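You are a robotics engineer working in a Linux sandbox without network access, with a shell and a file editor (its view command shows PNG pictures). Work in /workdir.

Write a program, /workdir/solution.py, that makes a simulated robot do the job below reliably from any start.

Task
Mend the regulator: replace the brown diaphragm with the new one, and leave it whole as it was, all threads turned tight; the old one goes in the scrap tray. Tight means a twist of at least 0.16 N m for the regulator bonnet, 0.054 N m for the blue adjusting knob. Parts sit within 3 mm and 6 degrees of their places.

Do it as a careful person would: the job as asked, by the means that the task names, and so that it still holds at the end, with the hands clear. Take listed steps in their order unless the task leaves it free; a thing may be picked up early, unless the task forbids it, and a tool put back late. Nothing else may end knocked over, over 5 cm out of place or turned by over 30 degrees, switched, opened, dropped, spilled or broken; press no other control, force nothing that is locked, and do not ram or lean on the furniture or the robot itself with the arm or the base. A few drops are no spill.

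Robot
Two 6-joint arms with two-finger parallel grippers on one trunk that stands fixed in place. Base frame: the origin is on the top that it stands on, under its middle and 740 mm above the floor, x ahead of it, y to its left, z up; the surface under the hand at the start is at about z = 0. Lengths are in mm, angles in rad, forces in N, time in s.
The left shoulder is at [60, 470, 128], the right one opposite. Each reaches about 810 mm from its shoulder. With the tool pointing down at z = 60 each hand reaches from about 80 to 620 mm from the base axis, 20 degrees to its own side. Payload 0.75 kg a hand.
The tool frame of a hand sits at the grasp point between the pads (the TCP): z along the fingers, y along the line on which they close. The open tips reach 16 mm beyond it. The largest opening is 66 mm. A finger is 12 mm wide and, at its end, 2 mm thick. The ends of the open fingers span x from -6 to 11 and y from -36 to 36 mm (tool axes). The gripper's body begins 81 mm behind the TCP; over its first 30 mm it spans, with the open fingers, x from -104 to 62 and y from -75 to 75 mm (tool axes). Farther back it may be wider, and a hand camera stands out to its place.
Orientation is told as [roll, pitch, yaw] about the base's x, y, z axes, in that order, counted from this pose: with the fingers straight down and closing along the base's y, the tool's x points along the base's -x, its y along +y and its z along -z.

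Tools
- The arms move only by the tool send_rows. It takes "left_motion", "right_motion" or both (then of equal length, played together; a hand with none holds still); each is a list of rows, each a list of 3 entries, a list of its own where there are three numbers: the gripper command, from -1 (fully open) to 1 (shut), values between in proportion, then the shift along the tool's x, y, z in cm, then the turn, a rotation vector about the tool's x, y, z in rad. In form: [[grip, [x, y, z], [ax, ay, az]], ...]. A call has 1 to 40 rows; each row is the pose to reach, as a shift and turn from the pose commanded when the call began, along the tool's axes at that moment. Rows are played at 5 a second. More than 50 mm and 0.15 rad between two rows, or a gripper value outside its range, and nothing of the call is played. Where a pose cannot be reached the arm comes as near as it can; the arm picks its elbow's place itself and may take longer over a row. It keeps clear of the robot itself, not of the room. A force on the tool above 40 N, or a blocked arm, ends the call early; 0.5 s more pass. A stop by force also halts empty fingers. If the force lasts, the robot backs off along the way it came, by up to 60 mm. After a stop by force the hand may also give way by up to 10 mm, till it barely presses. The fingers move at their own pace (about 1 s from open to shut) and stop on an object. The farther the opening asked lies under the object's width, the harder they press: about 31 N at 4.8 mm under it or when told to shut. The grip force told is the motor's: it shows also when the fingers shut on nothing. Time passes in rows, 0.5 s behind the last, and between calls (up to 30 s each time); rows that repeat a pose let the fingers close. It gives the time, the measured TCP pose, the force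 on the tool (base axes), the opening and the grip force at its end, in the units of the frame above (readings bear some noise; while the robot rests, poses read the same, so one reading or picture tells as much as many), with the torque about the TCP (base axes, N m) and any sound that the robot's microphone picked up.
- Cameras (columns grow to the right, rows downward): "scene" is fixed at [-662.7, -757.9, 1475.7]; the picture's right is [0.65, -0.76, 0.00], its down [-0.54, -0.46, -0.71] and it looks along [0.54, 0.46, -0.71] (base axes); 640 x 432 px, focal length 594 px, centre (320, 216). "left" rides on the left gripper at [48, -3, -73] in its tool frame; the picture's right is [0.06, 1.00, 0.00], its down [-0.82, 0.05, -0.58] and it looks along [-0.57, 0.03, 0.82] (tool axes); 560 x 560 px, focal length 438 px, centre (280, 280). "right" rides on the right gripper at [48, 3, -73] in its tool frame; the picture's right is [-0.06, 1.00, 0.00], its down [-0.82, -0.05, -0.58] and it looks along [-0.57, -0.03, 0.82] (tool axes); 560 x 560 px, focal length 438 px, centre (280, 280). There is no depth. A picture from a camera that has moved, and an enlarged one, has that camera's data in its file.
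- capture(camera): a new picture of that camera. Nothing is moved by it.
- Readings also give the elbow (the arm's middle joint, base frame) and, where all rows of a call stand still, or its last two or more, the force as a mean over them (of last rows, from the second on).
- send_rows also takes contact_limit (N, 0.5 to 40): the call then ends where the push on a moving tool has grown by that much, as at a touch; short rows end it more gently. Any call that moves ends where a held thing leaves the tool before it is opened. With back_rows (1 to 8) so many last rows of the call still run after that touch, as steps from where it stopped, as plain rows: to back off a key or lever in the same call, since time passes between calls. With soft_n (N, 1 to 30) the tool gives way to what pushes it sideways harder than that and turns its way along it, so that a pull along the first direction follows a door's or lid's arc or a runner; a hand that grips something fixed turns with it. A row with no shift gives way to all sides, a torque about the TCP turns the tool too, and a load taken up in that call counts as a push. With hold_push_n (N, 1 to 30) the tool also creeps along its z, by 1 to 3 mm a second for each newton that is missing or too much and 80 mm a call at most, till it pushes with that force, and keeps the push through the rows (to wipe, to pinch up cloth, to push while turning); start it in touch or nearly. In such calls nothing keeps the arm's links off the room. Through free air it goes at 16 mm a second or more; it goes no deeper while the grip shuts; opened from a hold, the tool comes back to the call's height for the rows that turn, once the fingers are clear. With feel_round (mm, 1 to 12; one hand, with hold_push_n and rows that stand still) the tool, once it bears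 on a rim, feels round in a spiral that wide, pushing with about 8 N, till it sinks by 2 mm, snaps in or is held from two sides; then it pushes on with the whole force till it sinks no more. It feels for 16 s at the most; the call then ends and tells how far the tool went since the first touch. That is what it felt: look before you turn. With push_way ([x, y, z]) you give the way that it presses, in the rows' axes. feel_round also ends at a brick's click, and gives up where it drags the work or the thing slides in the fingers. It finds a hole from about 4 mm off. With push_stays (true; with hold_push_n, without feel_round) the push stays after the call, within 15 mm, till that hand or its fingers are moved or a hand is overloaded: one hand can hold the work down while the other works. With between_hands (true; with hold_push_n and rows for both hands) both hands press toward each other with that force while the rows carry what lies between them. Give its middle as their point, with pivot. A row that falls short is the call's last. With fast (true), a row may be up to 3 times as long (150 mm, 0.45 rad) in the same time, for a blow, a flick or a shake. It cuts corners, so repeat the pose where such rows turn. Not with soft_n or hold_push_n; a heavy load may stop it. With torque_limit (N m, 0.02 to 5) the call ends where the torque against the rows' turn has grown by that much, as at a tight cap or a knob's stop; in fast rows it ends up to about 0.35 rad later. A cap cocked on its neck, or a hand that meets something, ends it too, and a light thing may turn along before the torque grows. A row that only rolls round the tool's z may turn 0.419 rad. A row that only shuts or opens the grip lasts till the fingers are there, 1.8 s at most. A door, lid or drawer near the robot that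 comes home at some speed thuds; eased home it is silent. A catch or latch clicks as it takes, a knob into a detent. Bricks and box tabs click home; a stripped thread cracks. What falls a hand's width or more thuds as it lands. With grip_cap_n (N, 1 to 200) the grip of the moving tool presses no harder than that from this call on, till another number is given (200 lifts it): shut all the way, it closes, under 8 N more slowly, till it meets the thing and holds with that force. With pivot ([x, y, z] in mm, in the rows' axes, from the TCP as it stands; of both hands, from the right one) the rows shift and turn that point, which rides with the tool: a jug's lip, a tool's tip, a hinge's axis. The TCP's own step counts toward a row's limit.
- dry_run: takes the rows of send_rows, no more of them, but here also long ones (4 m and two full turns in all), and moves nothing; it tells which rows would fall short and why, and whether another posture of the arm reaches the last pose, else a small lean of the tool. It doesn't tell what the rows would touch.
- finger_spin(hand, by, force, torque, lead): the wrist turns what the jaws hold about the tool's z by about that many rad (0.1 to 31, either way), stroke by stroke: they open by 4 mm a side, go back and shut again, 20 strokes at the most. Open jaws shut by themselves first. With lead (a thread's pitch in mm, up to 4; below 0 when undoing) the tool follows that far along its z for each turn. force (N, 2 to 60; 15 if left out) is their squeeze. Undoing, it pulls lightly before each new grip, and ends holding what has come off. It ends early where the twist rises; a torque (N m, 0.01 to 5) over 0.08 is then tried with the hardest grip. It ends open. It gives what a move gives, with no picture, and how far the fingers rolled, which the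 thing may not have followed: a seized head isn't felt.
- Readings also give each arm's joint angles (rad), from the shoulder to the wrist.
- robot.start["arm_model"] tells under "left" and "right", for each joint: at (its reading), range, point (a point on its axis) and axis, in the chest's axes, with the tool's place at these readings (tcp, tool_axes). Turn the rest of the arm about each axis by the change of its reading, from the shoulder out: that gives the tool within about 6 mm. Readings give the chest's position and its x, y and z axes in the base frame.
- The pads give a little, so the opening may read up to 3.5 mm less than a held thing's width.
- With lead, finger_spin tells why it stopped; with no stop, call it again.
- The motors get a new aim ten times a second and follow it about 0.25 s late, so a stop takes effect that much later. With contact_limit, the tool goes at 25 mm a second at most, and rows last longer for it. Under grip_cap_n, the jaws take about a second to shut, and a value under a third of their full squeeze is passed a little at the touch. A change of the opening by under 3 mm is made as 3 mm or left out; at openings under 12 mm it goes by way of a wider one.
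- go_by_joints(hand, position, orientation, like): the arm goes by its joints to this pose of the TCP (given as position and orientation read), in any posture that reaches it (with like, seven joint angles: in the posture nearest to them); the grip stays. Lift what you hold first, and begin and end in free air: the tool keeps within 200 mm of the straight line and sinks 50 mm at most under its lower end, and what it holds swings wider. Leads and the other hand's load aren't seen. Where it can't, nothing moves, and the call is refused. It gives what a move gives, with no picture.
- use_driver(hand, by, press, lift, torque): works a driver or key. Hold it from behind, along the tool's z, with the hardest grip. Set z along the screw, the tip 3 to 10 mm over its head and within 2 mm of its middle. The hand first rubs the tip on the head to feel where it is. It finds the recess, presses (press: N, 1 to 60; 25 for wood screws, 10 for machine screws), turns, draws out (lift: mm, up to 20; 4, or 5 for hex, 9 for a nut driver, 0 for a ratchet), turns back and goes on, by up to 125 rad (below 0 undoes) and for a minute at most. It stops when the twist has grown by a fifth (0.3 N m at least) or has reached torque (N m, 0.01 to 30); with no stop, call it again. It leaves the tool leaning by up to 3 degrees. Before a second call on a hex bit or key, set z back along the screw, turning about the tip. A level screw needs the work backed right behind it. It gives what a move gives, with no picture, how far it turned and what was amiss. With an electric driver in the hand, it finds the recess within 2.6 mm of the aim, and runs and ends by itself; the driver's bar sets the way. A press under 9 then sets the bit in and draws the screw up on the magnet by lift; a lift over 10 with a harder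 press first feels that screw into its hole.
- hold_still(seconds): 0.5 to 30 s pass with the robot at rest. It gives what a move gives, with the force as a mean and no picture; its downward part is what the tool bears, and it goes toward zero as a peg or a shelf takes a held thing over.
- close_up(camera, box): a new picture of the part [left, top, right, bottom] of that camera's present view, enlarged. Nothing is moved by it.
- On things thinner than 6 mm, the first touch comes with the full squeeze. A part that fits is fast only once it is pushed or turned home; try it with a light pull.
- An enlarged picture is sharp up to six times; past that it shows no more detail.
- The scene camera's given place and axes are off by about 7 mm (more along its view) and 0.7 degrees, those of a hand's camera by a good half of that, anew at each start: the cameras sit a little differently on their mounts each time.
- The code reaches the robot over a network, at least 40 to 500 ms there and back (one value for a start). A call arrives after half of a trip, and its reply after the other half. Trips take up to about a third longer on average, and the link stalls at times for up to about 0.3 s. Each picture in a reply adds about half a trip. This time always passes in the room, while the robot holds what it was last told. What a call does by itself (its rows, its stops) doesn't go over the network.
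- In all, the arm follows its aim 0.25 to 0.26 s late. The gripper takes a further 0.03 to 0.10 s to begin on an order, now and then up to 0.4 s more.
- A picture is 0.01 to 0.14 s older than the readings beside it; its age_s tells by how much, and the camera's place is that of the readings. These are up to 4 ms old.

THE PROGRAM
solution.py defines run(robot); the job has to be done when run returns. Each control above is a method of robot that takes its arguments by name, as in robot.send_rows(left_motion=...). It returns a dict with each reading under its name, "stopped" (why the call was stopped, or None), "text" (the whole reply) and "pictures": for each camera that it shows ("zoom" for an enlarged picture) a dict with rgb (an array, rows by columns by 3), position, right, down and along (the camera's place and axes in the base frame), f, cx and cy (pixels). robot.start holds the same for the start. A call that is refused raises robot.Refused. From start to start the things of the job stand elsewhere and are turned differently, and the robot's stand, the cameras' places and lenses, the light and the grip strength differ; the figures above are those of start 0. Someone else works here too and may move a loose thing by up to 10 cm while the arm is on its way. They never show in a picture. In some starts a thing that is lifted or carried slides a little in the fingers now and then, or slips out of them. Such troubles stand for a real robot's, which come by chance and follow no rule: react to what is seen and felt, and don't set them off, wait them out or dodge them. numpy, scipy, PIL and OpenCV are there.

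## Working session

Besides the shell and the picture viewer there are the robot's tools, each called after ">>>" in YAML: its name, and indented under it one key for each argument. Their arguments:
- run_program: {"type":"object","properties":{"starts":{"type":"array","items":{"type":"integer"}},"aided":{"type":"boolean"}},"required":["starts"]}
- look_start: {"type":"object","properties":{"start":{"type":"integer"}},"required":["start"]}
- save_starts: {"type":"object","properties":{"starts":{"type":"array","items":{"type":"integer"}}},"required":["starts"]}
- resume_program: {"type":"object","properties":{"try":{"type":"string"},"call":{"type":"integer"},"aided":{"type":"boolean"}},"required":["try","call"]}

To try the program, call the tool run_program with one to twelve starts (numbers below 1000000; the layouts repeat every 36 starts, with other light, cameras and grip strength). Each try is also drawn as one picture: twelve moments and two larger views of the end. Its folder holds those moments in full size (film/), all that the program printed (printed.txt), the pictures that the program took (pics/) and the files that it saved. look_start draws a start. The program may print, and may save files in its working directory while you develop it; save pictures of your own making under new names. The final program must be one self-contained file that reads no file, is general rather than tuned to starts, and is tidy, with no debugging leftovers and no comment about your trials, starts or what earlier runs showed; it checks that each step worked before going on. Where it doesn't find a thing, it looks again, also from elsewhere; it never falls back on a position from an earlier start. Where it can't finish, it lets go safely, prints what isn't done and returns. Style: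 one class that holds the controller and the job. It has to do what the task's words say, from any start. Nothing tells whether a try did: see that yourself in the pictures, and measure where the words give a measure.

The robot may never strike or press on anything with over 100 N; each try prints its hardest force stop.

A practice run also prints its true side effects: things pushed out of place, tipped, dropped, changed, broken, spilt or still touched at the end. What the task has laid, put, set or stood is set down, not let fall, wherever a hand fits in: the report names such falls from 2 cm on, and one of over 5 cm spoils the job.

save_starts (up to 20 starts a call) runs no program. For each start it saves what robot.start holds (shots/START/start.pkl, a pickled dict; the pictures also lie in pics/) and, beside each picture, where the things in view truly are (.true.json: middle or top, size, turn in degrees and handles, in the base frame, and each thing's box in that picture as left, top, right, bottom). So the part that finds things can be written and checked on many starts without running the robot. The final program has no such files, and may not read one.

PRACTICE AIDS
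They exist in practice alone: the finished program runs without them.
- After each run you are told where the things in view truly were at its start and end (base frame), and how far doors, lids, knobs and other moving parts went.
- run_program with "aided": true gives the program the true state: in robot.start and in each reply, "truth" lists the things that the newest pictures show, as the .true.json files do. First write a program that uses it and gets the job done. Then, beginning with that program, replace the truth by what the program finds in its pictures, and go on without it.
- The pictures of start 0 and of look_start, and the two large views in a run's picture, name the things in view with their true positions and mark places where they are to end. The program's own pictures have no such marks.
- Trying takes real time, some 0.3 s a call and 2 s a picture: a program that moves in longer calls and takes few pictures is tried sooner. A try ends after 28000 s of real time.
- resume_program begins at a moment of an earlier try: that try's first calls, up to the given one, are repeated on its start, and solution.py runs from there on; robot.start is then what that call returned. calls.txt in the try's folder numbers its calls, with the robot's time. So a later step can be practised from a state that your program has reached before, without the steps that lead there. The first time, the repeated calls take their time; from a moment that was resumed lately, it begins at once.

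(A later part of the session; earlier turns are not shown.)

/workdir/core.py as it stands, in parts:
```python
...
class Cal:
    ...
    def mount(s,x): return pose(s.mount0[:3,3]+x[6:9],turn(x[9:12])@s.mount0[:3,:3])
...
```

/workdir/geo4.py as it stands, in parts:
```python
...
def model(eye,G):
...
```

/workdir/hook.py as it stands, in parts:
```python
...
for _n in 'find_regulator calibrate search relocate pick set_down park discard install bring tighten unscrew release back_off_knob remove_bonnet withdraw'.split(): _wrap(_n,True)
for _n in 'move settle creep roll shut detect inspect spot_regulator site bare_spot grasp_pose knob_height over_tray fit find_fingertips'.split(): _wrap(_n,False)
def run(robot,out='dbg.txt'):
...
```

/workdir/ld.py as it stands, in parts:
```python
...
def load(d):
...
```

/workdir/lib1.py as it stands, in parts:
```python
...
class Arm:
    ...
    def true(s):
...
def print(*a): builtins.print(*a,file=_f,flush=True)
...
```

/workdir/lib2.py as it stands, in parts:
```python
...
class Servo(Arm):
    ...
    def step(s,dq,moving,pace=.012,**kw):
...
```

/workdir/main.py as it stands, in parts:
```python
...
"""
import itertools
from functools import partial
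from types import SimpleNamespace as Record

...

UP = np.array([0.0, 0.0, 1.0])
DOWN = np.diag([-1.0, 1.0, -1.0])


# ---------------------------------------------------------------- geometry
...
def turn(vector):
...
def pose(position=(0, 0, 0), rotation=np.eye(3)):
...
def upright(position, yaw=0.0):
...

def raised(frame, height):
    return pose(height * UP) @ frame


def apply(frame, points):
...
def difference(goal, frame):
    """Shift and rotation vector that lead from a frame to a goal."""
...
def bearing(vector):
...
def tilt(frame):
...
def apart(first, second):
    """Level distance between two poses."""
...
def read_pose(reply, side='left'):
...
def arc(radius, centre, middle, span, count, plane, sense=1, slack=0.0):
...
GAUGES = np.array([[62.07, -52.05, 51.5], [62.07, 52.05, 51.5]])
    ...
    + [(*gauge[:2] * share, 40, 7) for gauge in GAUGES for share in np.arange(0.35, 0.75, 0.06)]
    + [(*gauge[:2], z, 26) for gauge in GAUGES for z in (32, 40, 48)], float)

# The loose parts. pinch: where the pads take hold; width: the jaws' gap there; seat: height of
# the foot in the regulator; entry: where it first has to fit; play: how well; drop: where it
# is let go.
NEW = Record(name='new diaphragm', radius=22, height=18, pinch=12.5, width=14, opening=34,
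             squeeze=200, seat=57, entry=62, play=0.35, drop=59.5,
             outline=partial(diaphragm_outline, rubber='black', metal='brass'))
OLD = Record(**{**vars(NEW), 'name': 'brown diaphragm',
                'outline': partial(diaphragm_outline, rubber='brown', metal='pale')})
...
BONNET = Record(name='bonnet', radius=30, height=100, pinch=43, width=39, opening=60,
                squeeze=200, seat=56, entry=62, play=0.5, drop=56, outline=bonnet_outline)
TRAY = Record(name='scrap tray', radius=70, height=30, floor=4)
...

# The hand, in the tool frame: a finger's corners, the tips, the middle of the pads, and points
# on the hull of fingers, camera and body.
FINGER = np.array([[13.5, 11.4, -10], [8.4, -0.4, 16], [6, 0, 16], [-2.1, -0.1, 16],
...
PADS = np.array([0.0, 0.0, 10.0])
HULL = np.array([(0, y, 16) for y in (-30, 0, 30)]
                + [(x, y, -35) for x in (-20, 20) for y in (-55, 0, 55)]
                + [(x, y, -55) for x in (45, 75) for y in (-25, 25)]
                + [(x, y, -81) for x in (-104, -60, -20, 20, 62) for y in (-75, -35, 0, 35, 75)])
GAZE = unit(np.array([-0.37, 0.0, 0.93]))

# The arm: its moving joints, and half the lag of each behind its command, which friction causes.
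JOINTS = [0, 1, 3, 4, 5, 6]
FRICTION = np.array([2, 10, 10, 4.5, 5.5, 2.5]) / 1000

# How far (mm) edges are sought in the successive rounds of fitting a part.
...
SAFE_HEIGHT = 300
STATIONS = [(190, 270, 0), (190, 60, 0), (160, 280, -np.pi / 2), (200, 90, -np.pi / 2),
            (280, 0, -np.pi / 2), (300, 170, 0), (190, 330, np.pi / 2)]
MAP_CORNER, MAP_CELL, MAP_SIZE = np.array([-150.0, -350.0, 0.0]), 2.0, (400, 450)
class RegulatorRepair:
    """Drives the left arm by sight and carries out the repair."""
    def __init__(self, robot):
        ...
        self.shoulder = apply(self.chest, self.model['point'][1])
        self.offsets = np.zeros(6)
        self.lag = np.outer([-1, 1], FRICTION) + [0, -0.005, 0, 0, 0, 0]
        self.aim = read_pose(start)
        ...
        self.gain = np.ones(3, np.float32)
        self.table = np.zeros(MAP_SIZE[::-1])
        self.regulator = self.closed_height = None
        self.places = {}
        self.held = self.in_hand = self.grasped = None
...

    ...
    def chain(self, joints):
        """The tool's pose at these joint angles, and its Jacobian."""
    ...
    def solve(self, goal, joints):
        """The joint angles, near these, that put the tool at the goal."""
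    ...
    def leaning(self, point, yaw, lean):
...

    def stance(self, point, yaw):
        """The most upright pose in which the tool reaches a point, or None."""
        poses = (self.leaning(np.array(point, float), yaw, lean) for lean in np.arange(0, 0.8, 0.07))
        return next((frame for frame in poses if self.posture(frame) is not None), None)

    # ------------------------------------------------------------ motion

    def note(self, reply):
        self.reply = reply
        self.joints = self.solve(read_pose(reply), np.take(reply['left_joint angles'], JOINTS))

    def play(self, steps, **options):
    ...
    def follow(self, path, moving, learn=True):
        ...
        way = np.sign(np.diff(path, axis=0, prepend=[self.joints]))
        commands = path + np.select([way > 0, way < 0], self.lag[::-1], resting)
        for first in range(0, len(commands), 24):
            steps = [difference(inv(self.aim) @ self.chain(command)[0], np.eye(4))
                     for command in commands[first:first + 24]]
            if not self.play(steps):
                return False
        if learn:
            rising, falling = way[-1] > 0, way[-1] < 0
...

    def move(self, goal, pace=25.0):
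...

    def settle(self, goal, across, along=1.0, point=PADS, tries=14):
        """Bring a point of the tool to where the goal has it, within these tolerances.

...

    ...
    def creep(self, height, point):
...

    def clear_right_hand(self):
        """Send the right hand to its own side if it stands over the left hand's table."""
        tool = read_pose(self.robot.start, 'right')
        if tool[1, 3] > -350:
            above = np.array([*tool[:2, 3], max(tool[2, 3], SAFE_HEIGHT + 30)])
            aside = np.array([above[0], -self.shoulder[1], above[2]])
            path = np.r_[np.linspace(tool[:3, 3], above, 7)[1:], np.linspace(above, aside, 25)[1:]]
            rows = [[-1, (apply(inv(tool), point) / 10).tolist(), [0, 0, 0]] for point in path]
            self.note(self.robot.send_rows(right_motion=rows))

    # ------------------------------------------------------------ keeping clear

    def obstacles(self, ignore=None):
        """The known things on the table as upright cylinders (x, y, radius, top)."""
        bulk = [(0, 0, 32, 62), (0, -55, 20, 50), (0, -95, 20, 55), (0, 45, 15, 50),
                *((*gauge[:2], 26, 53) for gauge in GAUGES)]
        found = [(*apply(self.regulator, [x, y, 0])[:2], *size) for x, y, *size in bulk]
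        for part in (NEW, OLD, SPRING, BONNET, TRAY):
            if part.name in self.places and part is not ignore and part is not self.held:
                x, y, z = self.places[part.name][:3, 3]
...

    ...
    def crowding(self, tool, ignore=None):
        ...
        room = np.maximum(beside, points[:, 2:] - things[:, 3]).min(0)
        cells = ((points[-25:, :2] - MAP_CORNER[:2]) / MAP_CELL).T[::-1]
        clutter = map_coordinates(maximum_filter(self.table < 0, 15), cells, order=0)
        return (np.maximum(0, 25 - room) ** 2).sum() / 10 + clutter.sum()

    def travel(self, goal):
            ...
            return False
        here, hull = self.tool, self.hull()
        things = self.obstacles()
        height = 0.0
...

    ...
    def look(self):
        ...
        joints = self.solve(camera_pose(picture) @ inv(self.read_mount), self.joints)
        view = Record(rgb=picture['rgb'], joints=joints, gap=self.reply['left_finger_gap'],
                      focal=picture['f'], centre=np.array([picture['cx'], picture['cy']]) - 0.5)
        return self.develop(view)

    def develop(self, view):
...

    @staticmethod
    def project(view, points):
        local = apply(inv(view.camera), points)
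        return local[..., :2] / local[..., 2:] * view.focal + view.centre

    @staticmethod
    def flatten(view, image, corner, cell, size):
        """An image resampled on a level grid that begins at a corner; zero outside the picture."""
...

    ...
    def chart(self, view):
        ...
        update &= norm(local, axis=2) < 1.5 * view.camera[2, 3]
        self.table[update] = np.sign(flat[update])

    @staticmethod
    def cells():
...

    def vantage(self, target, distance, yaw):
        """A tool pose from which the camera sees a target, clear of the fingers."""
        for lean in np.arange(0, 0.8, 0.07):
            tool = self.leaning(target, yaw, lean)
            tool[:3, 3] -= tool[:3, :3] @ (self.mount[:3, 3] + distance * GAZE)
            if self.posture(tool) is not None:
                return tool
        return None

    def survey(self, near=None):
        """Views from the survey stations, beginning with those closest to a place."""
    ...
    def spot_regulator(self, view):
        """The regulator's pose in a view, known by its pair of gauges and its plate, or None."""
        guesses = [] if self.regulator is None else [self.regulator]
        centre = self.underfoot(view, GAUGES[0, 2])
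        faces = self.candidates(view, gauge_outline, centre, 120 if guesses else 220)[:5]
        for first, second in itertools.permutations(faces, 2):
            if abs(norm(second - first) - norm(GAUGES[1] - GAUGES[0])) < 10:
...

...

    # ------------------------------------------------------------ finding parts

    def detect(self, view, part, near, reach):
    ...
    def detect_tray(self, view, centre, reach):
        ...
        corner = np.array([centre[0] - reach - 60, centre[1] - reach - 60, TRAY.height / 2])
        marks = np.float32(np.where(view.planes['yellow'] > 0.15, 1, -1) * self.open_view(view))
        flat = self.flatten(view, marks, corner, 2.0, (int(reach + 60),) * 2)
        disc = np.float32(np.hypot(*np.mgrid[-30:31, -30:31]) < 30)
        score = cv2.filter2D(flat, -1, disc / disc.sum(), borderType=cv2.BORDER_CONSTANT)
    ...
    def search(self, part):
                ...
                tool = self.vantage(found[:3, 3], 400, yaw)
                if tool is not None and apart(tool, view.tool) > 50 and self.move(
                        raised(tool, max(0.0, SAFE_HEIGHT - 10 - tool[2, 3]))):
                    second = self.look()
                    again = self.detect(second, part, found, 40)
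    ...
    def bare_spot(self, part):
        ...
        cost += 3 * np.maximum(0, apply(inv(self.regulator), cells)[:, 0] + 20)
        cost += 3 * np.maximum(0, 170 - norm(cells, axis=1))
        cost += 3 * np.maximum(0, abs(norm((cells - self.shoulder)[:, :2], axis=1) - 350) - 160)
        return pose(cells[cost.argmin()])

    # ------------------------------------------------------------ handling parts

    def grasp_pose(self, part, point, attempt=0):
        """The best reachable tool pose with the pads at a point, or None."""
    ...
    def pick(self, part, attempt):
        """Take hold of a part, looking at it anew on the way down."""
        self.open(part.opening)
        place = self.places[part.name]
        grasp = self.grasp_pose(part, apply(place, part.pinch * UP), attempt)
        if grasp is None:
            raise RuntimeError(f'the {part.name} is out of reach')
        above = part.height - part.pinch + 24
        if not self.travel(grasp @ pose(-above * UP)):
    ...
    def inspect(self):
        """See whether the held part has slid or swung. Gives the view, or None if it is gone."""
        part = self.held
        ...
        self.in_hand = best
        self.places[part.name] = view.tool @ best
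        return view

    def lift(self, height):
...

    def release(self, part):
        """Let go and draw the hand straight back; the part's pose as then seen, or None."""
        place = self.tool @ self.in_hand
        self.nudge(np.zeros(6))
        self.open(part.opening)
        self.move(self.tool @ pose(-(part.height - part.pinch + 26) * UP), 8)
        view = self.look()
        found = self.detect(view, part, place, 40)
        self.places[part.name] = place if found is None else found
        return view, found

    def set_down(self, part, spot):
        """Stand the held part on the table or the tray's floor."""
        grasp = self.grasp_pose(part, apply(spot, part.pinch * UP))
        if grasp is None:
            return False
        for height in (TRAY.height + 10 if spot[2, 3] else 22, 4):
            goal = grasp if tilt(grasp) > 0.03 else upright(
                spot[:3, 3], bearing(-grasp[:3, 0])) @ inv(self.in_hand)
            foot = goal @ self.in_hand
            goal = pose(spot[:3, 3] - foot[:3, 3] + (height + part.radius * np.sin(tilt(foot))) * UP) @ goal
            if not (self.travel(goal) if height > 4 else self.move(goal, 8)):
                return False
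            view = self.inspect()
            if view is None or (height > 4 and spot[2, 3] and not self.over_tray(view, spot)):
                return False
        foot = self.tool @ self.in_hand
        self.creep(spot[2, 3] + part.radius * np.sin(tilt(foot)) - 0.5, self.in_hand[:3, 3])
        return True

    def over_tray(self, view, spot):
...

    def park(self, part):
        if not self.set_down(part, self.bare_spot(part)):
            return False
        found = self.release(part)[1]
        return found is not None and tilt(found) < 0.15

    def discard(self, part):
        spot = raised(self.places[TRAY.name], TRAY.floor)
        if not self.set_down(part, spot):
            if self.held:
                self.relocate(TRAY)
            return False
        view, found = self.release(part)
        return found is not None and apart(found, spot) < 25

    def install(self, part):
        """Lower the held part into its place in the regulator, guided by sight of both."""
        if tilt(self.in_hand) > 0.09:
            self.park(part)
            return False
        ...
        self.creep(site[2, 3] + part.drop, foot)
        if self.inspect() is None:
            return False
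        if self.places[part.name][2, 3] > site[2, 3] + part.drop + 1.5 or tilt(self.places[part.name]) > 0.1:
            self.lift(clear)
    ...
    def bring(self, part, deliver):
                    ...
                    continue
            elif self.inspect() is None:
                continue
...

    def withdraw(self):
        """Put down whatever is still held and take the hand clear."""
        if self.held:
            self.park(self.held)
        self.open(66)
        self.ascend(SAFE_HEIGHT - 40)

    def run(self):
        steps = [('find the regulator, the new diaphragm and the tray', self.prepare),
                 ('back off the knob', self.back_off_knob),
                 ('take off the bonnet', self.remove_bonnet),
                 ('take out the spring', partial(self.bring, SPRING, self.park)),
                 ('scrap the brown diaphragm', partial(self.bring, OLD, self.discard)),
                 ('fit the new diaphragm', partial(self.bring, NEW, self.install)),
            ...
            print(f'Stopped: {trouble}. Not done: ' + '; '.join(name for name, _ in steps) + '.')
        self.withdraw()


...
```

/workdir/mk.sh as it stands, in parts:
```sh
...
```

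```bash
cd /workdir && cat > dev/ed1.py <<'E'
import re
s=open('main.py').read()
def rep(a,b,n=1):
    global s
    assert s.count(a)==n,(s.count(a),a)
    s=s.replace(a,b)
def meth(name,new):
    """replace a whole method (with decorator kept)"""
    global s
    m=re.search(r'    def %s\(.*?(?=\n    (?:def |@|# ---)|\n\ndef run)'%name,s,re.S)
    assert m,name
    s=s[:m.start()]+new.strip('\n')+'\n'+s[m.end():]
E
cat > dev/e2.py <<'E'
exec(open('dev/ed1.py').read())
rep('''def raised(frame, height):''','''def leaning(position, yaw, lean, way):
    """An upright frame whose foot is then swung by an angle toward a bearing."""
    return pose(position, turn([lean * np.sin(way), -lean * np.cos(way), 0]) @ turn(yaw * UP))


def raised(frame, height):''')
rep('''UP = np.array([0.0, 0.0, 1.0])
DOWN = np.diag([-1.0, 1.0, -1.0])
''','''UP = np.array([0.0, 0.0, 1.0])
DOWN = np.diag([-1.0, 1.0, -1.0])
HANGING = np.diag([-1.0, 1.0, -1.0, 1.0])
''')
rep('''# The arm: its moving joints, and half the lag of each behind its command, which friction causes.
JOINTS = [0, 1, 3, 4, 5, 6]
FRICTION = np.array([2, 10, 10, 4.5, 5.5, 2.5]) / 1000
''','''# The arm: its moving joints, half the lag of each behind its command (from friction), the room
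# kept to the ends of their ranges, and what is added to that when a grasp is planned.
JOINTS = [0, 1, 3, 4, 5, 6]
FRICTION = np.array([2, 10, 10, 4.5, 5.5, 2.5]) / 1000
MARGIN = np.array([0.01, 0.1, 0.3, 0.1, 0.06, 0.1])
SPARE = np.array([0.02, 0.05, 0.12, 0.05, 0.03, 0.1])
WAIST_RANGE = (-1.1, 1.328)  # farther round, the arm meets its own stand
WRIST, REACH = -200 * UP, 606
LEANS = np.arange(0, 0.8, 0.07)
''')
rep('''        self.offsets = np.zeros(6)
''','''        self.limits = np.array([WAIST_RANGE, *np.array(self.model['range'])[JOINTS[1:]]]).T
        self.offsets = np.zeros(6)
''')
meth('posture','''
    def posture(self, goal, margin=MARGIN):
        """True joint angles for a goal, or None where it is not comfortably in reach."""
        wrist = apply(goal, WRIST) - self.shoulder
        low, high = self.limits + self.offsets + [margin, -margin]
        waist = -bearing(wrist)
        if norm(wrist) > REACH or waist > high[0] + 0.02:
            return None
        roll = (waist + bearing(-goal[:3, 0]) + np.pi) % (2 * np.pi) - np.pi
        joints = self.solve(goal, np.array([waist, 0.0, 1.5, 0.0, 1.5, roll]))
        inside = (joints > low).all() and (joints < high).all()
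        return joints if inside and norm(difference(goal, self.chain(joints)[0])) < 0.1 else None
''')
meth('leaning','''
    def attitudes(self, point, yaw):
        """Tool poses at a point: straight down, then leaning more and more, outward or inward."""
        ways = bearing(point - self.shoulder) - np.array([0, 0.8, 1.6])
        return (leaning(point, yaw, lean, way) @ HANGING for lean in LEANS for way in ways)
''')
meth('stance','''
    def stance(self, point, yaw):
        """The most upright pose in which the tool reaches a point, or None."""
        tools = self.attitudes(np.array(point, float), yaw)
        return next((tool for tool in tools if self.posture(tool) is not None), None)

    def admits(self, goal):
        """Whether the robot itself finds the way to a goal free of its own body."""
        path = np.linspace(self.joints, self.posture(goal) - self.offsets, 7)[1:]
        return 'fall short' not in self.robot.dry_run(left_motion=self.rows(self.steps(path)))['text']
''')
meth('play','''
    def steps(self, commands):
        """The shifts and turns that lead from the commanded pose to these joint angles."""
        return np.array([difference(inv(self.aim) @ self.chain(command)[0], np.eye(4))
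                         for command in commands])

    def rows(self, steps):
        return [[self.grip, (step[:3] / 10).tolist(), step[3:].tolist()] for step in steps]

    def play(self, steps, **options):
        """Send steps to the arm; True if all were played."""
        self.note(self.robot.send_rows(left_motion=self.rows(steps), **options))
        self.aim = self.aim @ pose(steps[-1][:3], turn(steps[-1][3:]))
        if self.reply['stopped'] or 'as far as' in self.reply['text']:
            self.aim = read_pose(self.reply)
            return False
        return True
''')
rep('''        commands = path + np.select([way > 0, way < 0], self.lag[::-1], resting)
        for first in range(0, len(commands), 24):
            steps = [difference(inv(self.aim) @ self.chain(command)[0], np.eye(4))
                     for command in commands[first:first + 24]]
            if not self.play(steps):
                return False
''','''        commands = np.clip(path + np.select([way > 0, way < 0], self.lag[::-1], resting),
                           *self.limits)
        origin = self.joints
        for first in range(0, len(commands), 24):
            if not self.play(self.steps(commands[first:first + 24])):
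                if not self.reply['stopped']:
                    back = self.steps([origin])
                    self.play(back / max(1, norm(back[0, :3]) / 30, norm(back[0, 3:]) / 0.12))
                return False
''')
meth('clear_right_hand','''
    def clear_right_hand(self):
        """Send the right hand to its own side if it stands over the left hand's table."""
        for _ in range(3):
            tool = read_pose(self.reply, 'right')
            if tool[1, 3] < -350:
                return
            aside = [min(tool[0, 3], 280), -self.shoulder[1], max(tool[2, 3], SAFE_HEIGHT - 20)]
            path = apply(inv(tool), np.linspace(tool[:3, 3], aside, 25)[1:])
            rows = [[-1, (point / 10).tolist(), [0, 0, 0]] for point in path]
            self.note(self.robot.send_rows(right_motion=rows))
''')
rep('''        cells = ((points[-25:, :2] - MAP_CORNER[:2]) / MAP_CELL).T[::-1]
        clutter = map_coordinates(maximum_filter(self.table < 0, 15), cells, order=0)
        return (np.maximum(0, 25 - room) ** 2).sum() / 10 + clutter.sum()
''','''        cells = ((points[-25:, :2] - MAP_CORNER[:2]) / MAP_CELL).T[::-1]
        return (np.maximum(0, 25 - room) ** 2).sum() / 10 + map_coordinates(
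            self.clutter, cells, order=0).sum()
''')
rep('''        self.table = np.zeros(MAP_SIZE[::-1])
''','''        self.table = np.zeros(MAP_SIZE[::-1])
        self.clutter = self.table < 0
''')
rep('''        self.table[update] = np.sign(flat[update])
''','''        self.table[update] = np.sign(flat[update])
        self.clutter = maximum_filter(self.table < 0, 15)
''')
meth('vantage','''
    def vantage(self, target, distance, yaw):
        """A tool pose from which the camera sees a target, clear of the fingers."""
        for tool in self.attitudes(target, yaw):
            tool[:3, 3] -= tool[:3, :3] @ (self.mount[:3, 3] + distance * GAZE)
            tool[2, 3] = max(tool[2, 3], SAFE_HEIGHT - 20)
            if self.posture(tool) is not None:
                return tool
        return None
''')
rep('''                if tool is not None and apart(tool, view.tool) > 50 and self.move(
                        raised(tool, max(0.0, SAFE_HEIGHT - 10 - tool[2, 3]))):
''','''                if tool is not None and apart(tool, view.tool) > 50 and self.move(tool):
''')
rep('''        """The regulator's pose in a view, known by its pair of gauges and its plate, or None."""
        guesses = [] if self.regulator is None else [self.regulator]
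        centre = self.underfoot(view, GAUGES[0, 2])
        faces = self.candidates(view, gauge_outline, centre, 120 if guesses else 220)[:5]
''','''        """The regulator's pose in a view, known by its gauges, knob and plate, or None."""
        guesses = [] if self.regulator is None else [self.regulator]
        centre, reach = self.underfoot(view, GAUGES[0, 2]), 120 if guesses else 220
        faces = self.candidates(view, gauge_outline, centre, reach)[:5]
        knobs = self.candidates(view, bonnet_outline, centre, reach)[:2]
        for knob, face, gauge in itertools.product(knobs, faces, GAUGES):
            if abs(norm(face - knob) - norm(gauge[:2])) < 14:
                guesses.append(upright(face, bearing(face - knob) - bearing(gauge)) @ pose(-gauge))
''')
rep('''        cost += 3 * np.maximum(0, 170 - norm(cells, axis=1))
        cost += 3 * np.maximum(0, abs(norm((cells - self.shoulder)[:, :2], axis=1) - 350) - 160)
        return pose(cells[cost.argmin()])
''','''        reach = (cells - self.shoulder)[:, :2]
        cost += 20 * np.maximum(0, 25 - reach @ [np.sin(WAIST_RANGE[1]), np.cos(WAIST_RANGE[1])])
        cost += 10 * np.maximum(0, abs(norm(reach, axis=1) - 360) - 180)
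        return pose(cells[cost.argmin()])
''')
meth('grasp_pose','''
    def grasp_pose(self, part, place, attempt=0):
        """The best tool pose to take a part that stands at a place, or to stand it there."""
        grip = self.in_hand if self.held else pose(PADS, DOWN)
        point = apply(place, (0 if self.held else part.pinch) * UP)
        outward = bearing(point - self.shoulder)
        if self.mounted(place):
            options = [(bearing(self.regulator[:3, 0]) - 0.8 * (attempt % 2), 0.0, 0.0)]
        else:
            options = [(outward + roll, lean, 2 * abs(roll - attempt % 3 * 0.6) + 60 * lean
                        + 15 * (lean > UPRIGHT))
                       for roll in np.arange(-2.7, 2.8, 0.3) for lean in LEANS]
        tools = []
        for yaw, lean, cost in options:
            rise = (part.radius if self.held else 8) * np.sin(lean)
            tool = leaning(point + rise * UP, yaw, lean, yaw) @ inv(grip)
            tools.append((cost + self.crowding(tool, part), tool))
        for _, tool in sorted(tools, key=lambda option: option[0]):
            ends = (tool, tool @ pose(-(part.height - part.pinch + 30) * UP))
            if all(self.posture(end, MARGIN + SPARE) is not None for end in ends) and self.admits(tool):
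                return tool
        raise RuntimeError(f'the place for the {part.name} is out of reach')
''')
rep('''LEANS = np.arange(0, 0.8, 0.07)
''','''LEANS = np.arange(0, 0.8, 0.07)
UPRIGHT = 0.09  # the most that a part may lean in the fingers when it is fitted
''')
rep('''        grasp = self.grasp_pose(part, apply(place, part.pinch * UP), attempt)
        if grasp is None:
            raise RuntimeError(f'the {part.name} is out of reach')
''','''        grasp = self.grasp_pose(part, place, attempt)
''')
s=s.replace('tilt(self.in_hand) > 0.09','tilt(self.in_hand) > UPRIGHT')
meth('set_down','''
    def set_down(self, part, spot):
        """Stand the held part on the table or the tray's floor."""
        goal = self.grasp_pose(part, spot)
        for height in (TRAY.height + 10 if spot[2, 3] else 22, 4):
            foot = goal @ self.in_hand
            rise = height + part.radius * np.sin(tilt(foot))
            goal = pose(spot[:3, 3] - foot[:3, 3] + rise * UP) @ goal
            if not (self.travel(goal) if height > 4 else self.move(goal, 8)):
                return False
            view = self.inspect()
            if view is None or (height > 4 and spot[2, 3] and not self.over_tray(view, spot)):
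                return False
            if height > 4 and tilt(goal @ self.in_hand) > tilt(foot) + 0.04:
                return False
        foot = self.tool @ self.in_hand
        self.creep(spot[2, 3] + part.radius * np.sin(tilt(foot)) - 0.5, self.in_hand[:3, 3])
        return True
''')
open('main.py','w').write(s)
E
python3 dev/e2.py && grep -n "pose(rotation=DOWN)" main.py
```

```text
1081:        goal = upright(apply(self.regulator, thread.pinch * UP), yaw) @ pose(rotation=DOWN) @ pose(-PADS)
1092:        over = raised(self.regulator, 180) @ pose(rotation=DOWN)
1137:        self.travel(raised(self.regulator, 185) @ pose(rotation=DOWN))
```

```bash
cd /workdir && cat > dev/e3.py <<'E'
exec(open('dev/ed1.py').read())
s=s.replace('pose(rotation=DOWN)','HANGING')
rep('''    def grasp_pose(self, part, place, attempt=0):''','''    def grasp_pose(self, part, place, attempt=0, leans=LEANS):''')
rep('''for roll in np.arange(-2.7, 2.8, 0.3) for lean in LEANS]''','''for roll in np.arange(-2.7, 2.8, 0.3) for lean in leans]''')
rep('''        view = Record(rgb=picture['rgb'], joints=joints, gap=self.reply['left_finger_gap'],
                      focal=picture['f'], centre=np.array([picture['cx'], picture['cy']]) - 0.5)
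        return self.develop(view)
''','''        self.view = Record(rgb=picture['rgb'], joints=joints, gap=self.reply['left_finger_gap'],
                           focal=picture['f'], centre=np.array([picture['cx'], picture['cy']]) - 0.5)
        return self.develop(self.view)
''')
rep('''        self.regulator = self.closed_height = None''','''        self.view = self.regulator = self.closed_height = None''')
meth('release','''
    def release(self, part):
        """Let go and draw the hand straight back; the part's pose as then seen, or None."""
        place = self.tool @ self.in_hand
        self.relax()
        self.open(part.opening)
        self.move(self.tool @ pose(-(part.height - part.pinch + 26) * UP), 8)
        found = self.detect(self.look(), part, place, 40)
        self.places[part.name] = place if found is None else found
        return found

    def carry(self, place, height):
        """Carry the held part to a height above a place; False if it does not get there."""
        return self.travel(raised(place, height) @ inv(self.in_hand)) and self.inspect()
''')
meth('set_down','''
    def set_down(self, part, place):
        """Lower the held part onto a place and let go; its pose as then seen, or None."""
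        if not self.move(raised(place, 4) @ inv(self.in_hand), 8) or not self.inspect():
            return None
        self.creep(place[2, 3] - 0.5, self.in_hand[:3, 3])
        return self.release(part)
''')
meth('over_tray','''
    def over_tray(self, spot):
        """Whether all that the last view shows round a spot is the tray's yellow."""
        flat = self.flatten(self.view, self.yellow(self.view), spot[:3, 3] - [34, 34, 0], 2.0, (35, 35))
        return (flat > 0.5).sum() > max(40, 12 * (flat < -0.5).sum())
''')
meth('park','''
    def park(self, part):
        """Stand the held part on a bare spot of the table."""
        spot = self.bare_spot(part)
        place = self.grasp_pose(part, spot, leans=[0.0]) @ self.in_hand
        found = self.set_down(part, place) if self.carry(place, 22) else None
        if self.held:
            self.table[norm(self.cells() - spot[:3, 3], axis=2) < 10] = 0
        return found is not None and tilt(found) < 0.15
''')
meth('discard','''
    def discard(self, part):
        """Lay the held part in the scrap tray."""
        spot = raised(self.places[TRAY.name], TRAY.floor)
        place = self.grasp_pose(part, spot) @ self.in_hand
        if not self.carry(place, TRAY.height + 10):
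            return False
        if not self.over_tray(spot):
            self.relocate(TRAY)
            return False
        found = self.set_down(part, place)
        return found is not None and apart(found, spot) < 25
''')
rep('''        marks = np.float32(np.where(view.planes['yellow'] > 0.15, 1, -1) * self.open_view(view))
        flat = self.flatten(view, marks, corner, 2.0, (int(reach + 60),) * 2)
''','''        flat = self.flatten(view, self.yellow(view), corner, 2.0, (int(reach + 60),) * 2)
''')
meth('open_view','''
    def yellow(self, view):
        """A view's pixels: 1 if yellow, -1 if not, 0 behind the fingers or the held part."""
        marks = np.float32(np.where(view.planes['yellow'] > 0.15, 1, -1) * view.free)
        if self.held:
            rims = [arc(self.held.radius + 2, z * UP, 0, np.pi, 16, None)[0]
                    for z in (0, min(self.held.height, 40))]
            pixels = self.project(view, apply(view.tool @ self.in_hand, np.concatenate(rims)))
            cv2.fillConvexPoly(marks, cv2.convexHull(np.int32(pixels)), 0)
        return marks
''')
rep('''        """See whether the held part has slid or swung. Gives the view, or None if it is gone."""''','''        """See whether the held part has slid or swung in the fingers; False if it is gone."""''')
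rep('''            self.open(part.opening)
            return None
        view = self.look()
        best, best_score''','''            self.open(part.opening)
            return False
        view = self.look()
        best, best_score''')
rep('''        self.places[part.name] = view.tool @ best
        return view
''','''        self.places[part.name] = view.tool @ best
        return True
''')
rep('''            view = self.inspect()
            if view is None:
                return False
            if tilt(self.in_hand) > UPRIGHT:
                self.lift(clear)
                return False
            site, foot = self.site(view), self.in_hand[:3, 3]
''','''            if not self.inspect():
                return False
            if tilt(self.in_hand) > UPRIGHT:
                self.lift(clear)
                return False
            site, foot = self.site(self.view), self.in_hand[:3, 3]
''')
rep('''        if self.inspect() is None:
            return False
        if self.places''','''        if not self.inspect():
            return False
        if self.places''')
rep('''        view, found = self.release(part)
        if found is None:
            return False
        seated = inv(self.site(view)) @ found''','''        found = self.release(part)
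        if found is None:
            return False
        seated = inv(self.site(self.view)) @ found''')
rep('''            elif self.inspect() is None:''','''            elif not self.inspect():''')
rep('''                self.nudge(np.zeros(6))
''','''                self.relax()
''')
rep('''    def settle(self, goal''','''    def relax(self):
        """Command the arm to where it stands, so that it no longer presses."""
        self.nudge(np.zeros(6))

    def settle(self, goal''')
meth('withdraw','''
    def withdraw(self):
        """Put down whatever is still held and take the hand clear."""
        for _ in range(3):
            with suppress(RuntimeError):
                if self.held and self.inspect():
                    self.park(self.held)
        if self.held:
            down = inv(self.aim)[:3, :3] @ -UP * (self.tool @ self.in_hand)[2, 3]
            self.play(np.outer(np.linspace(0, 1, 21)[1:], [*down, 0, 0, 0]), contact_limit=15)
        self.open(66)
        self.ascend(SAFE_HEIGHT - 40)
''')
rep('''        self.withdraw()
''','''        with suppress(self.robot.Refused):
            self.withdraw()
''')
rep('''import itertools
''','''import itertools
from contextlib import suppress
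''')
rep('''(280, 0, -np.pi / 2), (300, 170, 0), (190, 330, np.pi / 2)]''','''(280, 0, -np.pi / 2), (300, 170, 0), (170, 260, -2.7), (230, 380, 0.8)]''')
open('main.py','w').write(s)
E
python3 dev/e3.py && sed -i "s/over_tray fit find_fingertips/over_tray fit find_fingertips admits/" hook.py && sh mk.sh && cat > t6.py <<'E'
# offline: grasp planning and survey coverage on all layouts
from main import *
import pickle,json,time
np.set_printoptions(suppress=True,precision=2,linewidth=200)
for s in range(36):
    class R:
        start=pickle.load(open(f'shots/{s}/start.pkl','rb'))
        def dry_run(**k): return {'text':'ok'}
    T={}
    for c in ['scene','left','right']:
        for t in json.load(open(f'shots/{s}/pics/000_{c}.true.json'))['things']: T.setdefault(t['name'],t)
    g=lambda n:np.array([*(T[n].get('centre') or T[n].get('top'))[:2],0.])
    j=RegulatorRepair(R);j.regulator=pose(g('regulator bonnet'))
    j.places={NEW.name:pose(g('new diaphragm')),TRAY.name:pose(g('scrap tray')),BONNET.name:raised(j.regulator,52)}
    p=R.start['pictures']['left']
    cov={'regulator bonnet':'','new diaphragm':'','scrap tray':''}
    for k,(x,y,yaw) in enumerate(STATIONS):
        t=j.stance([x,y,300],yaw)
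        v=j.develop(Record(rgb=p['rgb'],joints=j.posture(t),gap=66,focal=p['f'],centre=np.array([280,280.])))
        for n,r in zip(cov,(60,22,40)):
            px=j.project(v,g(n)+arc(r,np.zeros(3),0,np.pi,12,0)[0]).astype(int)
            ok=((px>3)&(px<556)).all(1);ok[ok]=v.free[px[ok,1],px[ok,0]]
            c=j.underfoot(v)
            cov[n]+=str(k) if ok.mean()>.8 and abs(g(n)-c).max()<250 else '.'
    t0=time.time()
    a=j.grasp_pose(NEW,j.places[NEW.name]);ca=j.crowding(a,NEW)
    j.held=OLD;j.in_hand=pose([0,0,22.5],DOWN);del j.places[BONNET.name]
    b=j.grasp_pose(OLD,raised(j.places[TRAY.name],4));cb=j.crowding(b,OLD)
    f=lambda a:'lean %2.0f yaw %4.0f'%(np.degrees(tilt(a)),np.degrees(bearing(-a[:3,0])))
    print('%2d'%s,*cov.values(),'new',f(a),'crowd %3.0f'%ca,'| tray',f(b),'crowd %3.0f'%cb,'%.1fs'%(time.time()-t0))
E
python3 t6.py
```

```text
 0 ........ 012...6. .123.... new lean  0 yaw  -45 crowd   1 | tray lean 44 yaw -141 crowd  96 0.0s
 1 .123.... ..23.... ...34... new lean 40 yaw  -95 crowd  72 | tray lean 24 yaw  -14 crowd 159 0.1s
 2 ........ ......6. .123.... new lean 36 yaw -146 crowd   9 | tray lean 44 yaw  -64 crowd  96 0.1s
 3 0....... 012..... .123.... new lean 40 yaw  151 crowd  62 | tray lean 44 yaw  -71 crowd  96 0.0s
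 4 .1...... .12..... .1.34... new lean  0 yaw  -61 crowd   1 | tray lean 44 yaw  -74 crowd  96 0.0s
 5 0....... ..2...6. 012..... new lean  4 yaw -128 crowd   0 | tray lean 44 yaw  178 crowd  96 0.0s
 6 0....... .123.... ......6. new lean  0 yaw  -64 crowd   0 | tray lean 44 yaw -126 crowd  96 0.0s
 7 012..... .12...6. ..234... new lean  0 yaw -156 crowd  43 | tray lean 44 yaw  -96 crowd  96 0.0s
 8 0.2..... .1.3.5.. .123.... new lean  0 yaw  -54 crowd   1 | tray lean 44 yaw  -70 crowd  96 0.0s
 9 ..2...6. ..23.... ...3.... new lean 16 yaw -166 crowd  29 | tray lean 44 yaw -134 crowd  96 0.0s
10 012..... ..2...6. ...34... new lean  0 yaw   82 crowd  66 | tray lean 44 yaw  -69 crowd  96 0.0s
11 ........ ..2...6. 012...6. new lean 20 yaw -119 crowd   0 | tray lean 44 yaw -170 crowd  96 0.0s
12 ........ 012..... ..2...6. new lean  0 yaw  -57 crowd   1 | tray lean 44 yaw  155 crowd  96 0.0s
13 .1...... .123..6. ...34... new lean  0 yaw  -71 crowd  20 | tray lean 44 yaw  -93 crowd  96 0.1s
14 ..2...6. 01...5.. ...34... new lean 32 yaw  169 crowd  18 | tray lean 40 yaw -116 crowd 103 0.0s
15 .123.... ..23..6. ...34... new lean 16 yaw -111 crowd 184 | tray lean 28 yaw  -95 crowd 148 0.1s
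16 .1...... ..23.... ..2.4... new lean 28 yaw  174 crowd   0 | tray lean 32 yaw    8 crowd 117 0.1s
17 ........ ..2...6. ..2...6. new lean 36 yaw -168 crowd   5 | tray lean 44 yaw -160 crowd  96 0.1s
18 ........ ..23.... ..2...6. new lean 28 yaw -152 crowd   0 | tray lean 28 yaw -150 crowd 175 0.1s
19 0.2..... .1.3.5.. .123.... new lean  0 yaw  -57 crowd   1 | tray lean 44 yaw  -48 crowd  96 0.0s
20 .1...... ..23.... .1.34... new lean 12 yaw  178 crowd   0 | tray lean 28 yaw  -69 crowd 123 0.0s
21 012..... .123.... ....4... new lean  0 yaw  -47 crowd   0 | tray lean 44 yaw  -75 crowd  96 0.0s
22 012..... .123.... ...34... new lean  0 yaw  -65 crowd   1 | tray lean 44 yaw -144 crowd  97 0.1s
23 012..... .1.34... .1.3.... new lean  4 yaw  -68 crowd   0 | tray lean 44 yaw -179 crowd  96 0.1s
24 012..... .123..6. .1.3.5.. new lean  0 yaw -123 crowd   1 | tray lean 44 yaw   62 crowd  96 0.0s
25 0....... 012..... .123.... new lean  0 yaw  -88 crowd  10 | tray lean 44 yaw  -65 crowd  96 0.0s
26 .1...... ..23..6. .123.... new lean  0 yaw  -74 crowd   0 | tray lean 32 yaw  -73 crowd 115 0.0s
27 .123.... ...34... ..2...6. new lean 20 yaw -102 crowd   1 | tray lean 44 yaw  -97 crowd  96 0.1s
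28 .123.... .1234... ....4... new lean  0 yaw -109 crowd   2 | tray lean 32 yaw -116 crowd 120 0.1s
29 0....... 012..5.. .1.3.5.. new lean  0 yaw  -43 crowd   1 | tray lean 44 yaw  -60 crowd  96 0.0s
30 ..2...6. ..23.... ...34... new lean 12 yaw  177 crowd 209 | tray lean 44 yaw  -73 crowd  96 0.1s
31 0.2..... 012...6. .123.... new lean  0 yaw -113 crowd   1 | tray lean 44 yaw  -65 crowd  96 0.1s
32 ........ ..23.... 0123.... new lean 16 yaw -150 crowd   0 | tray lean 44 yaw  -62 crowd  96 0.1s
33 0....... 012..... .12...6. new lean  0 yaw -144 crowd 114 | tray lean 44 yaw -173 crowd  96 0.1s
34 0....... ..23.... 012..... new lean 32 yaw  174 crowd   3 | tray lean 44 yaw   78 crowd  96 0.1s
35 ..2..... ..23..6. .1.34... new lean  4 yaw -109 crowd  21 | tray lean 44 yaw  -74 crowd  96 0.1s
```

```bash
cd /workdir && cat > dev/e4.py <<'E'
exec(open('dev/ed1.py').read())
rep('''    + [(*gauge[:2], z, 26) for gauge in GAUGES for z in (32, 40, 48)], float)
''','''    + [(*gauge[:2], z, 26) for gauge in GAUGES for z in (32, 40, 48)], float)

# What the hand must keep clear of, as upright cylinders (x, y, radius, top): the opened
# regulator in its own frame, and the robot's camera mast.
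BULK = [(0, 0, 32, 62), (0, 0, 56, 12), (0, 45, 12, 50), (0, -45, 12, 50), (0, -66, 16, 55),
        (0, -86, 16, 55), (0, -104, 10, 50), *((*gauge[:2], 26, 53) for gauge in GAUGES)]
MAST = [(0, 0, 48, 45), (0, 0, 28, 900)]
''')
rep('''        bulk = [(0, 0, 32, 62), (0, -55, 20, 50), (0, -95, 20, 55), (0, 45, 15, 50),
                *((*gauge[:2], 26, 53) for gauge in GAUGES)]
        found = [(*apply(self.regulator, [x, y, 0])[:2], *size) for x, y, *size in bulk]
''','''        found = [(*apply(self.regulator, [x, y, 0])[:2], *size) for x, y, *size in BULK]
''')
rep('''HULL = np.array([(0, y, 16) for y in (-30, 0, 30)]
                + [(x, y, -35) for x in (-20, 20) for y in (-55, 0, 55)]
                + [(x, y, -55) for x in (45, 75) for y in (-25, 25)]
''','''FINGER_HULL = np.array([(x, 2, 16) for x in (-4, 9)] + [(x, 12, -10) for x in (-12, 14)]
                       + [(x, 22, -35) for x in (-22, 20)])
HULL = np.array([(x, y, -58) for x in (45, 75) for y in (-23, 0, 23)]
''')
rep('''# The hand, in the tool frame: a finger's corners, the tips, the middle of the pads, and points
# on the hull of fingers, camera and body.''','''# The hand, in the tool frame: a finger's corners, the tips, the middle of the pads, points on
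# the outside of a shut finger and on the camera and body, and the camera's free line of sight.''')
meth('hull','''
    @staticmethod
    def hull(gap):
        """Points on the outside of the hand, in the tool frame."""
        finger = FINGER_HULL + [0, gap / 2, 0]
        return np.r_[HULL, finger, finger * [1, -1, 1]]
''')
meth('crowding','''
    def crowding(self, tool, part, ignore):
        """A cost for the hand opening here: near known things or the robot, or over clutter."""
        points = apply(tool, self.hull(part.opening))
        things = np.r_[self.obstacles(ignore), MAST, [(*self.shoulder[:2], 90, 400)]]
        beside = norm(points[:, None, :2] - things[:, :2], axis=2) - things[:, 2]
        room = np.maximum(beside, points[:, 2:] - things[:, 3]).min()
        room = min(room, points[:len(HULL), 2].min() - 10)
        cells = ((points[:len(HULL), :2] - MAP_CORNER[:2]) / MAP_CELL).T[::-1]
        return max(0, 4.5 - room / 5) ** 3 + map_coordinates(self.clutter, cells, order=0).sum() / 2
''')
rep('''        here, hull = self.tool, self.hull()
''','''        here, hull = self.tool, self.hull(self.reply['left_finger_gap'])
        if self.held:
            foot = arc(self.held.radius, np.zeros(3), 0, np.pi, 8, None)[0]
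            hull = np.r_[hull, apply(self.in_hand, foot)]
''')
rep('''            tools.append((cost + self.crowding(tool, part), tool))''','''            tools.append((cost + self.crowding(tool, part, TRAY if self.binned(place) else part), tool))''')
rep('''            options = [(outward + roll, lean, 2 * abs(roll - attempt % 3 * 0.6) + 60 * lean
                        + 15 * (lean > UPRIGHT))''','''            options = [(outward + roll, lean, 2 * abs(roll - attempt % 3 * 0.6) + 80 * lean
                        + 15 * (lean > UPRIGHT))''')
rep('''    # ------------------------------------------------------------ finding parts
''','''    def binned(self, place):
        return apart(place, self.places[TRAY.name]) < 40 and place[2, 3] < 20

    # ------------------------------------------------------------ finding parts
''')
rep('''            if part.name in self.places and part is not ignore and part is not self.held:''','''            if part.name in self.places and part not in (*ignore, self.held):''')
rep('''    def obstacles(self, ignore=None):''','''    def obstacles(self, ignore=()):''')
rep('''            tools.append((cost + self.crowding(tool, part, TRAY if self.binned(place) else part), tool))''','''            tools.append((cost + self.crowding(tool, part.opening, things), tool))''')
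rep('''        tools = []
''','''        things, tools = self.obstacles((part, TRAY) if self.binned(place) else (part,)), []
''')
rep('''    def crowding(self, tool, part, ignore):''','''    def crowding(self, tool, gap, things):''')
rep('''self.hull(part.opening))
        things = np.r_[self.obstacles(ignore), MAST,''','''self.hull(gap))
        things = np.r_[things, MAST,''')
rep('''STATIONS = [(190, 270, 0), (190, 60, 0), (160, 280, -np.pi / 2), (200, 90, -np.pi / 2),
            (280, 0, -np.pi / 2), (300, 170, 0), (170, 260, -2.7), (230, 380, 0.8)]''','''STATIONS = [(190, 270, 0), (190, 60, 0), (160, 280, -1.57), (200, 90, -1.57), (280, 0, -1.57),
            (210, 400, -1.57), (300, 170, 0), (170, 260, -2.7), (230, 380, 0.8)]''')
open('main.py','w').write(s)
s=open('t6.py').read()
rep(",BONNET.name:raised(j.regulator,52)}","}")
rep("del j.places[BONNET.name]","")
rep("j.crowding(a,NEW)","j.crowding(a,34,j.obstacles((NEW,)))")
rep("j.crowding(b,OLD)","j.crowding(b,34,j.obstacles((TRAY,)))")
open('t6.py','w').write(s)
E
python3 dev/e4.py && sh mk.sh && python3 t6.py
```

```text
 0 .....5... 012..5.7. .123..... new lean  0 yaw  -63 crowd   0 | tray lean  0 yaw  -73 crowd   0 0.1s
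 1 .123.5... ..23.5... ...34.... new lean 16 yaw -113 crowd   1 | tray lean  8 yaw  -65 crowd   0 0.1s
 2 .....5... .......7. .123..... new lean 32 yaw -163 crowd   0 | tray lean  0 yaw  -64 crowd   0 0.1s
 3 0....5... 012..5... .123..... new lean  0 yaw  -37 crowd  47 | tray lean  0 yaw  -71 crowd   0 0.1s
 4 .1...5... .12...... .1.34.... new lean  0 yaw  -61 crowd   0 | tray lean  0 yaw  -74 crowd   0 0.1s
 5 0....5... ..2..5.7. 012..5... new lean  4 yaw -128 crowd   0 | tray lean  0 yaw  -61 crowd   0 0.1s
 6 0....5... .123..... .......7. new lean  0 yaw  -64 crowd   0 | tray lean 28 yaw -160 crowd   0 0.1s
 7 012..5... .12..5.7. ..234.... new lean  0 yaw  -18 crowd   1 | tray lean 12 yaw -147 crowd   0 0.1s
 8 0.2..5... .1.3.56.. .123.5... new lean  0 yaw  -54 crowd   0 | tray lean  0 yaw  -70 crowd   0 0.1s
 9 ..2..5.7. ..23..... ...3..... new lean 16 yaw -166 crowd   1 | tray lean 32 yaw -134 crowd   0 0.1s
10 012..5... ..2..5.7. ...34.... new lean  0 yaw  -73 crowd   0 | tray lean 20 yaw  -69 crowd   0 0.1s
11 .....5... ..2....7. 012..5.7. new lean 16 yaw -136 crowd   0 | tray lean  0 yaw  -67 crowd   0 0.1s
12 .....5... 012..5... ..2..5.7. new lean  0 yaw  -57 crowd   0 | tray lean 20 yaw -137 crowd   0 0.1s
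13 .1...5... .123.5.7. ...34.... new lean  0 yaw  -71 crowd   0 | tray lean 16 yaw  -93 crowd   0 0.1s
14 ..2..5.7. 01...56.. ...34.... new lean  0 yaw  -36 crowd   6 | tray lean 20 yaw -150 crowd   0 0.1s
15 .123.5... ..23...7. ...34.... new lean  8 yaw -111 crowd  10 | tray lean 12 yaw -129 crowd   2 0.1s
16 .1...5... ..23..... ..2.4.... new lean 24 yaw -152 crowd   0 | tray lean  8 yaw  -60 crowd   0 0.1s
17 .....5... ..2....7. ..2..5.7. new lean 36 yaw -151 crowd   1 | tray lean  0 yaw  -74 crowd   0 0.1s
18 .....5... ..23.5... ..2....7. new lean 20 yaw -152 crowd   0 | tray lean 28 yaw -150 crowd  22 0.1s
19 0.2..5... .1.3.56.. .123..... new lean  0 yaw  -57 crowd   0 | tray lean  0 yaw  -65 crowd   0 0.1s
20 .1...5... ..23..... .1.34.... new lean 12 yaw -165 crowd   0 | tray lean  4 yaw  -69 crowd   0 0.1s
21 012..5... .123..... ....4.... new lean  0 yaw  -64 crowd   0 | tray lean  8 yaw  -58 crowd   0 0.1s
22 012..5... .123..... ...34.... new lean  0 yaw  -65 crowd   0 | tray lean 12 yaw  -92 crowd   0 0.1s
23 012..5... .1.34.... .1.3.5... new lean  4 yaw  -68 crowd   0 | tray lean  0 yaw  -59 crowd   0 0.1s
24 012..5... .123.5.7. .1.3.56.. new lean  0 yaw  -72 crowd   0 | tray lean  0 yaw  -58 crowd   0 0.1s
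25 0....5... 012..5... .123..... new lean  0 yaw  -54 crowd   0 | tray lean  0 yaw  -65 crowd   0 0.1s
26 .1...5... ..23.5.7. .123..... new lean  0 yaw  -74 crowd   0 | tray lean  0 yaw  -73 crowd   0 0.1s
27 .123.5... ...34.... ..2..5.7. new lean 20 yaw -102 crowd   0 | tray lean 12 yaw -131 crowd   0 0.1s
28 .123.5... .1234.... ....4.... new lean  0 yaw -126 crowd   0 | tray lean 20 yaw  -47 crowd   0 0.1s
29 0....5... 012...6.. .1.3..6.. new lean  0 yaw  -43 crowd   0 | tray lean  0 yaw  -60 crowd   0 0.1s
30 ..2..5.7. ..23..... ...34.... new lean 12 yaw  177 crowd  10 | tray lean 12 yaw  -73 crowd   0 0.1s
31 0.2..5... 012..5.7. .123..... new lean  0 yaw  -61 crowd   1 | tray lean  0 yaw  -65 crowd   0 0.1s
32 .....5... ..23.5... 0123.5... new lean 16 yaw -133 crowd   0 | tray lean  0 yaw  -62 crowd   0 0.1s
33 0....5... 012..5... .12..5.7. new lean  4 yaw   11 crowd   6 | tray lean  0 yaw  -70 crowd   0 0.1s
34 0....5... ..23..... 012..5... new lean 20 yaw -152 crowd   0 | tray lean  0 yaw  -60 crowd   0 0.1s
35 ..2..5... ..23.5.7. .1.34.... new lean  4 yaw -126 crowd   0 | tray lean  4 yaw  -74 crowd   0 0.1s
```

```bash
cd /workdir && cat > dev/e5.py <<'E'
exec(open('dev/ed1.py').read())
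rep('''STATIONS = [(190, 270, 0), (190, 60, 0), (160, 280, -1.57), (200, 90, -1.57), (280, 0, -1.57),
            (210, 400, -1.57), (300, 170, 0), (170, 260, -2.7), (230, 380, 0.8)]''','''STATIONS = [(210, 400, -1.57), (160, 280, -1.57), (200, 90, -1.57), (280, 0, -1.57),
            (170, 260, -2.7), (190, 270, 0), (190, 60, 0), (300, 170, 0), (230, 380, 0.8)]''')
open('main.py','w').write(s)
E
python3 dev/e5.py && sh mk.sh
```

```text
(no output)
```

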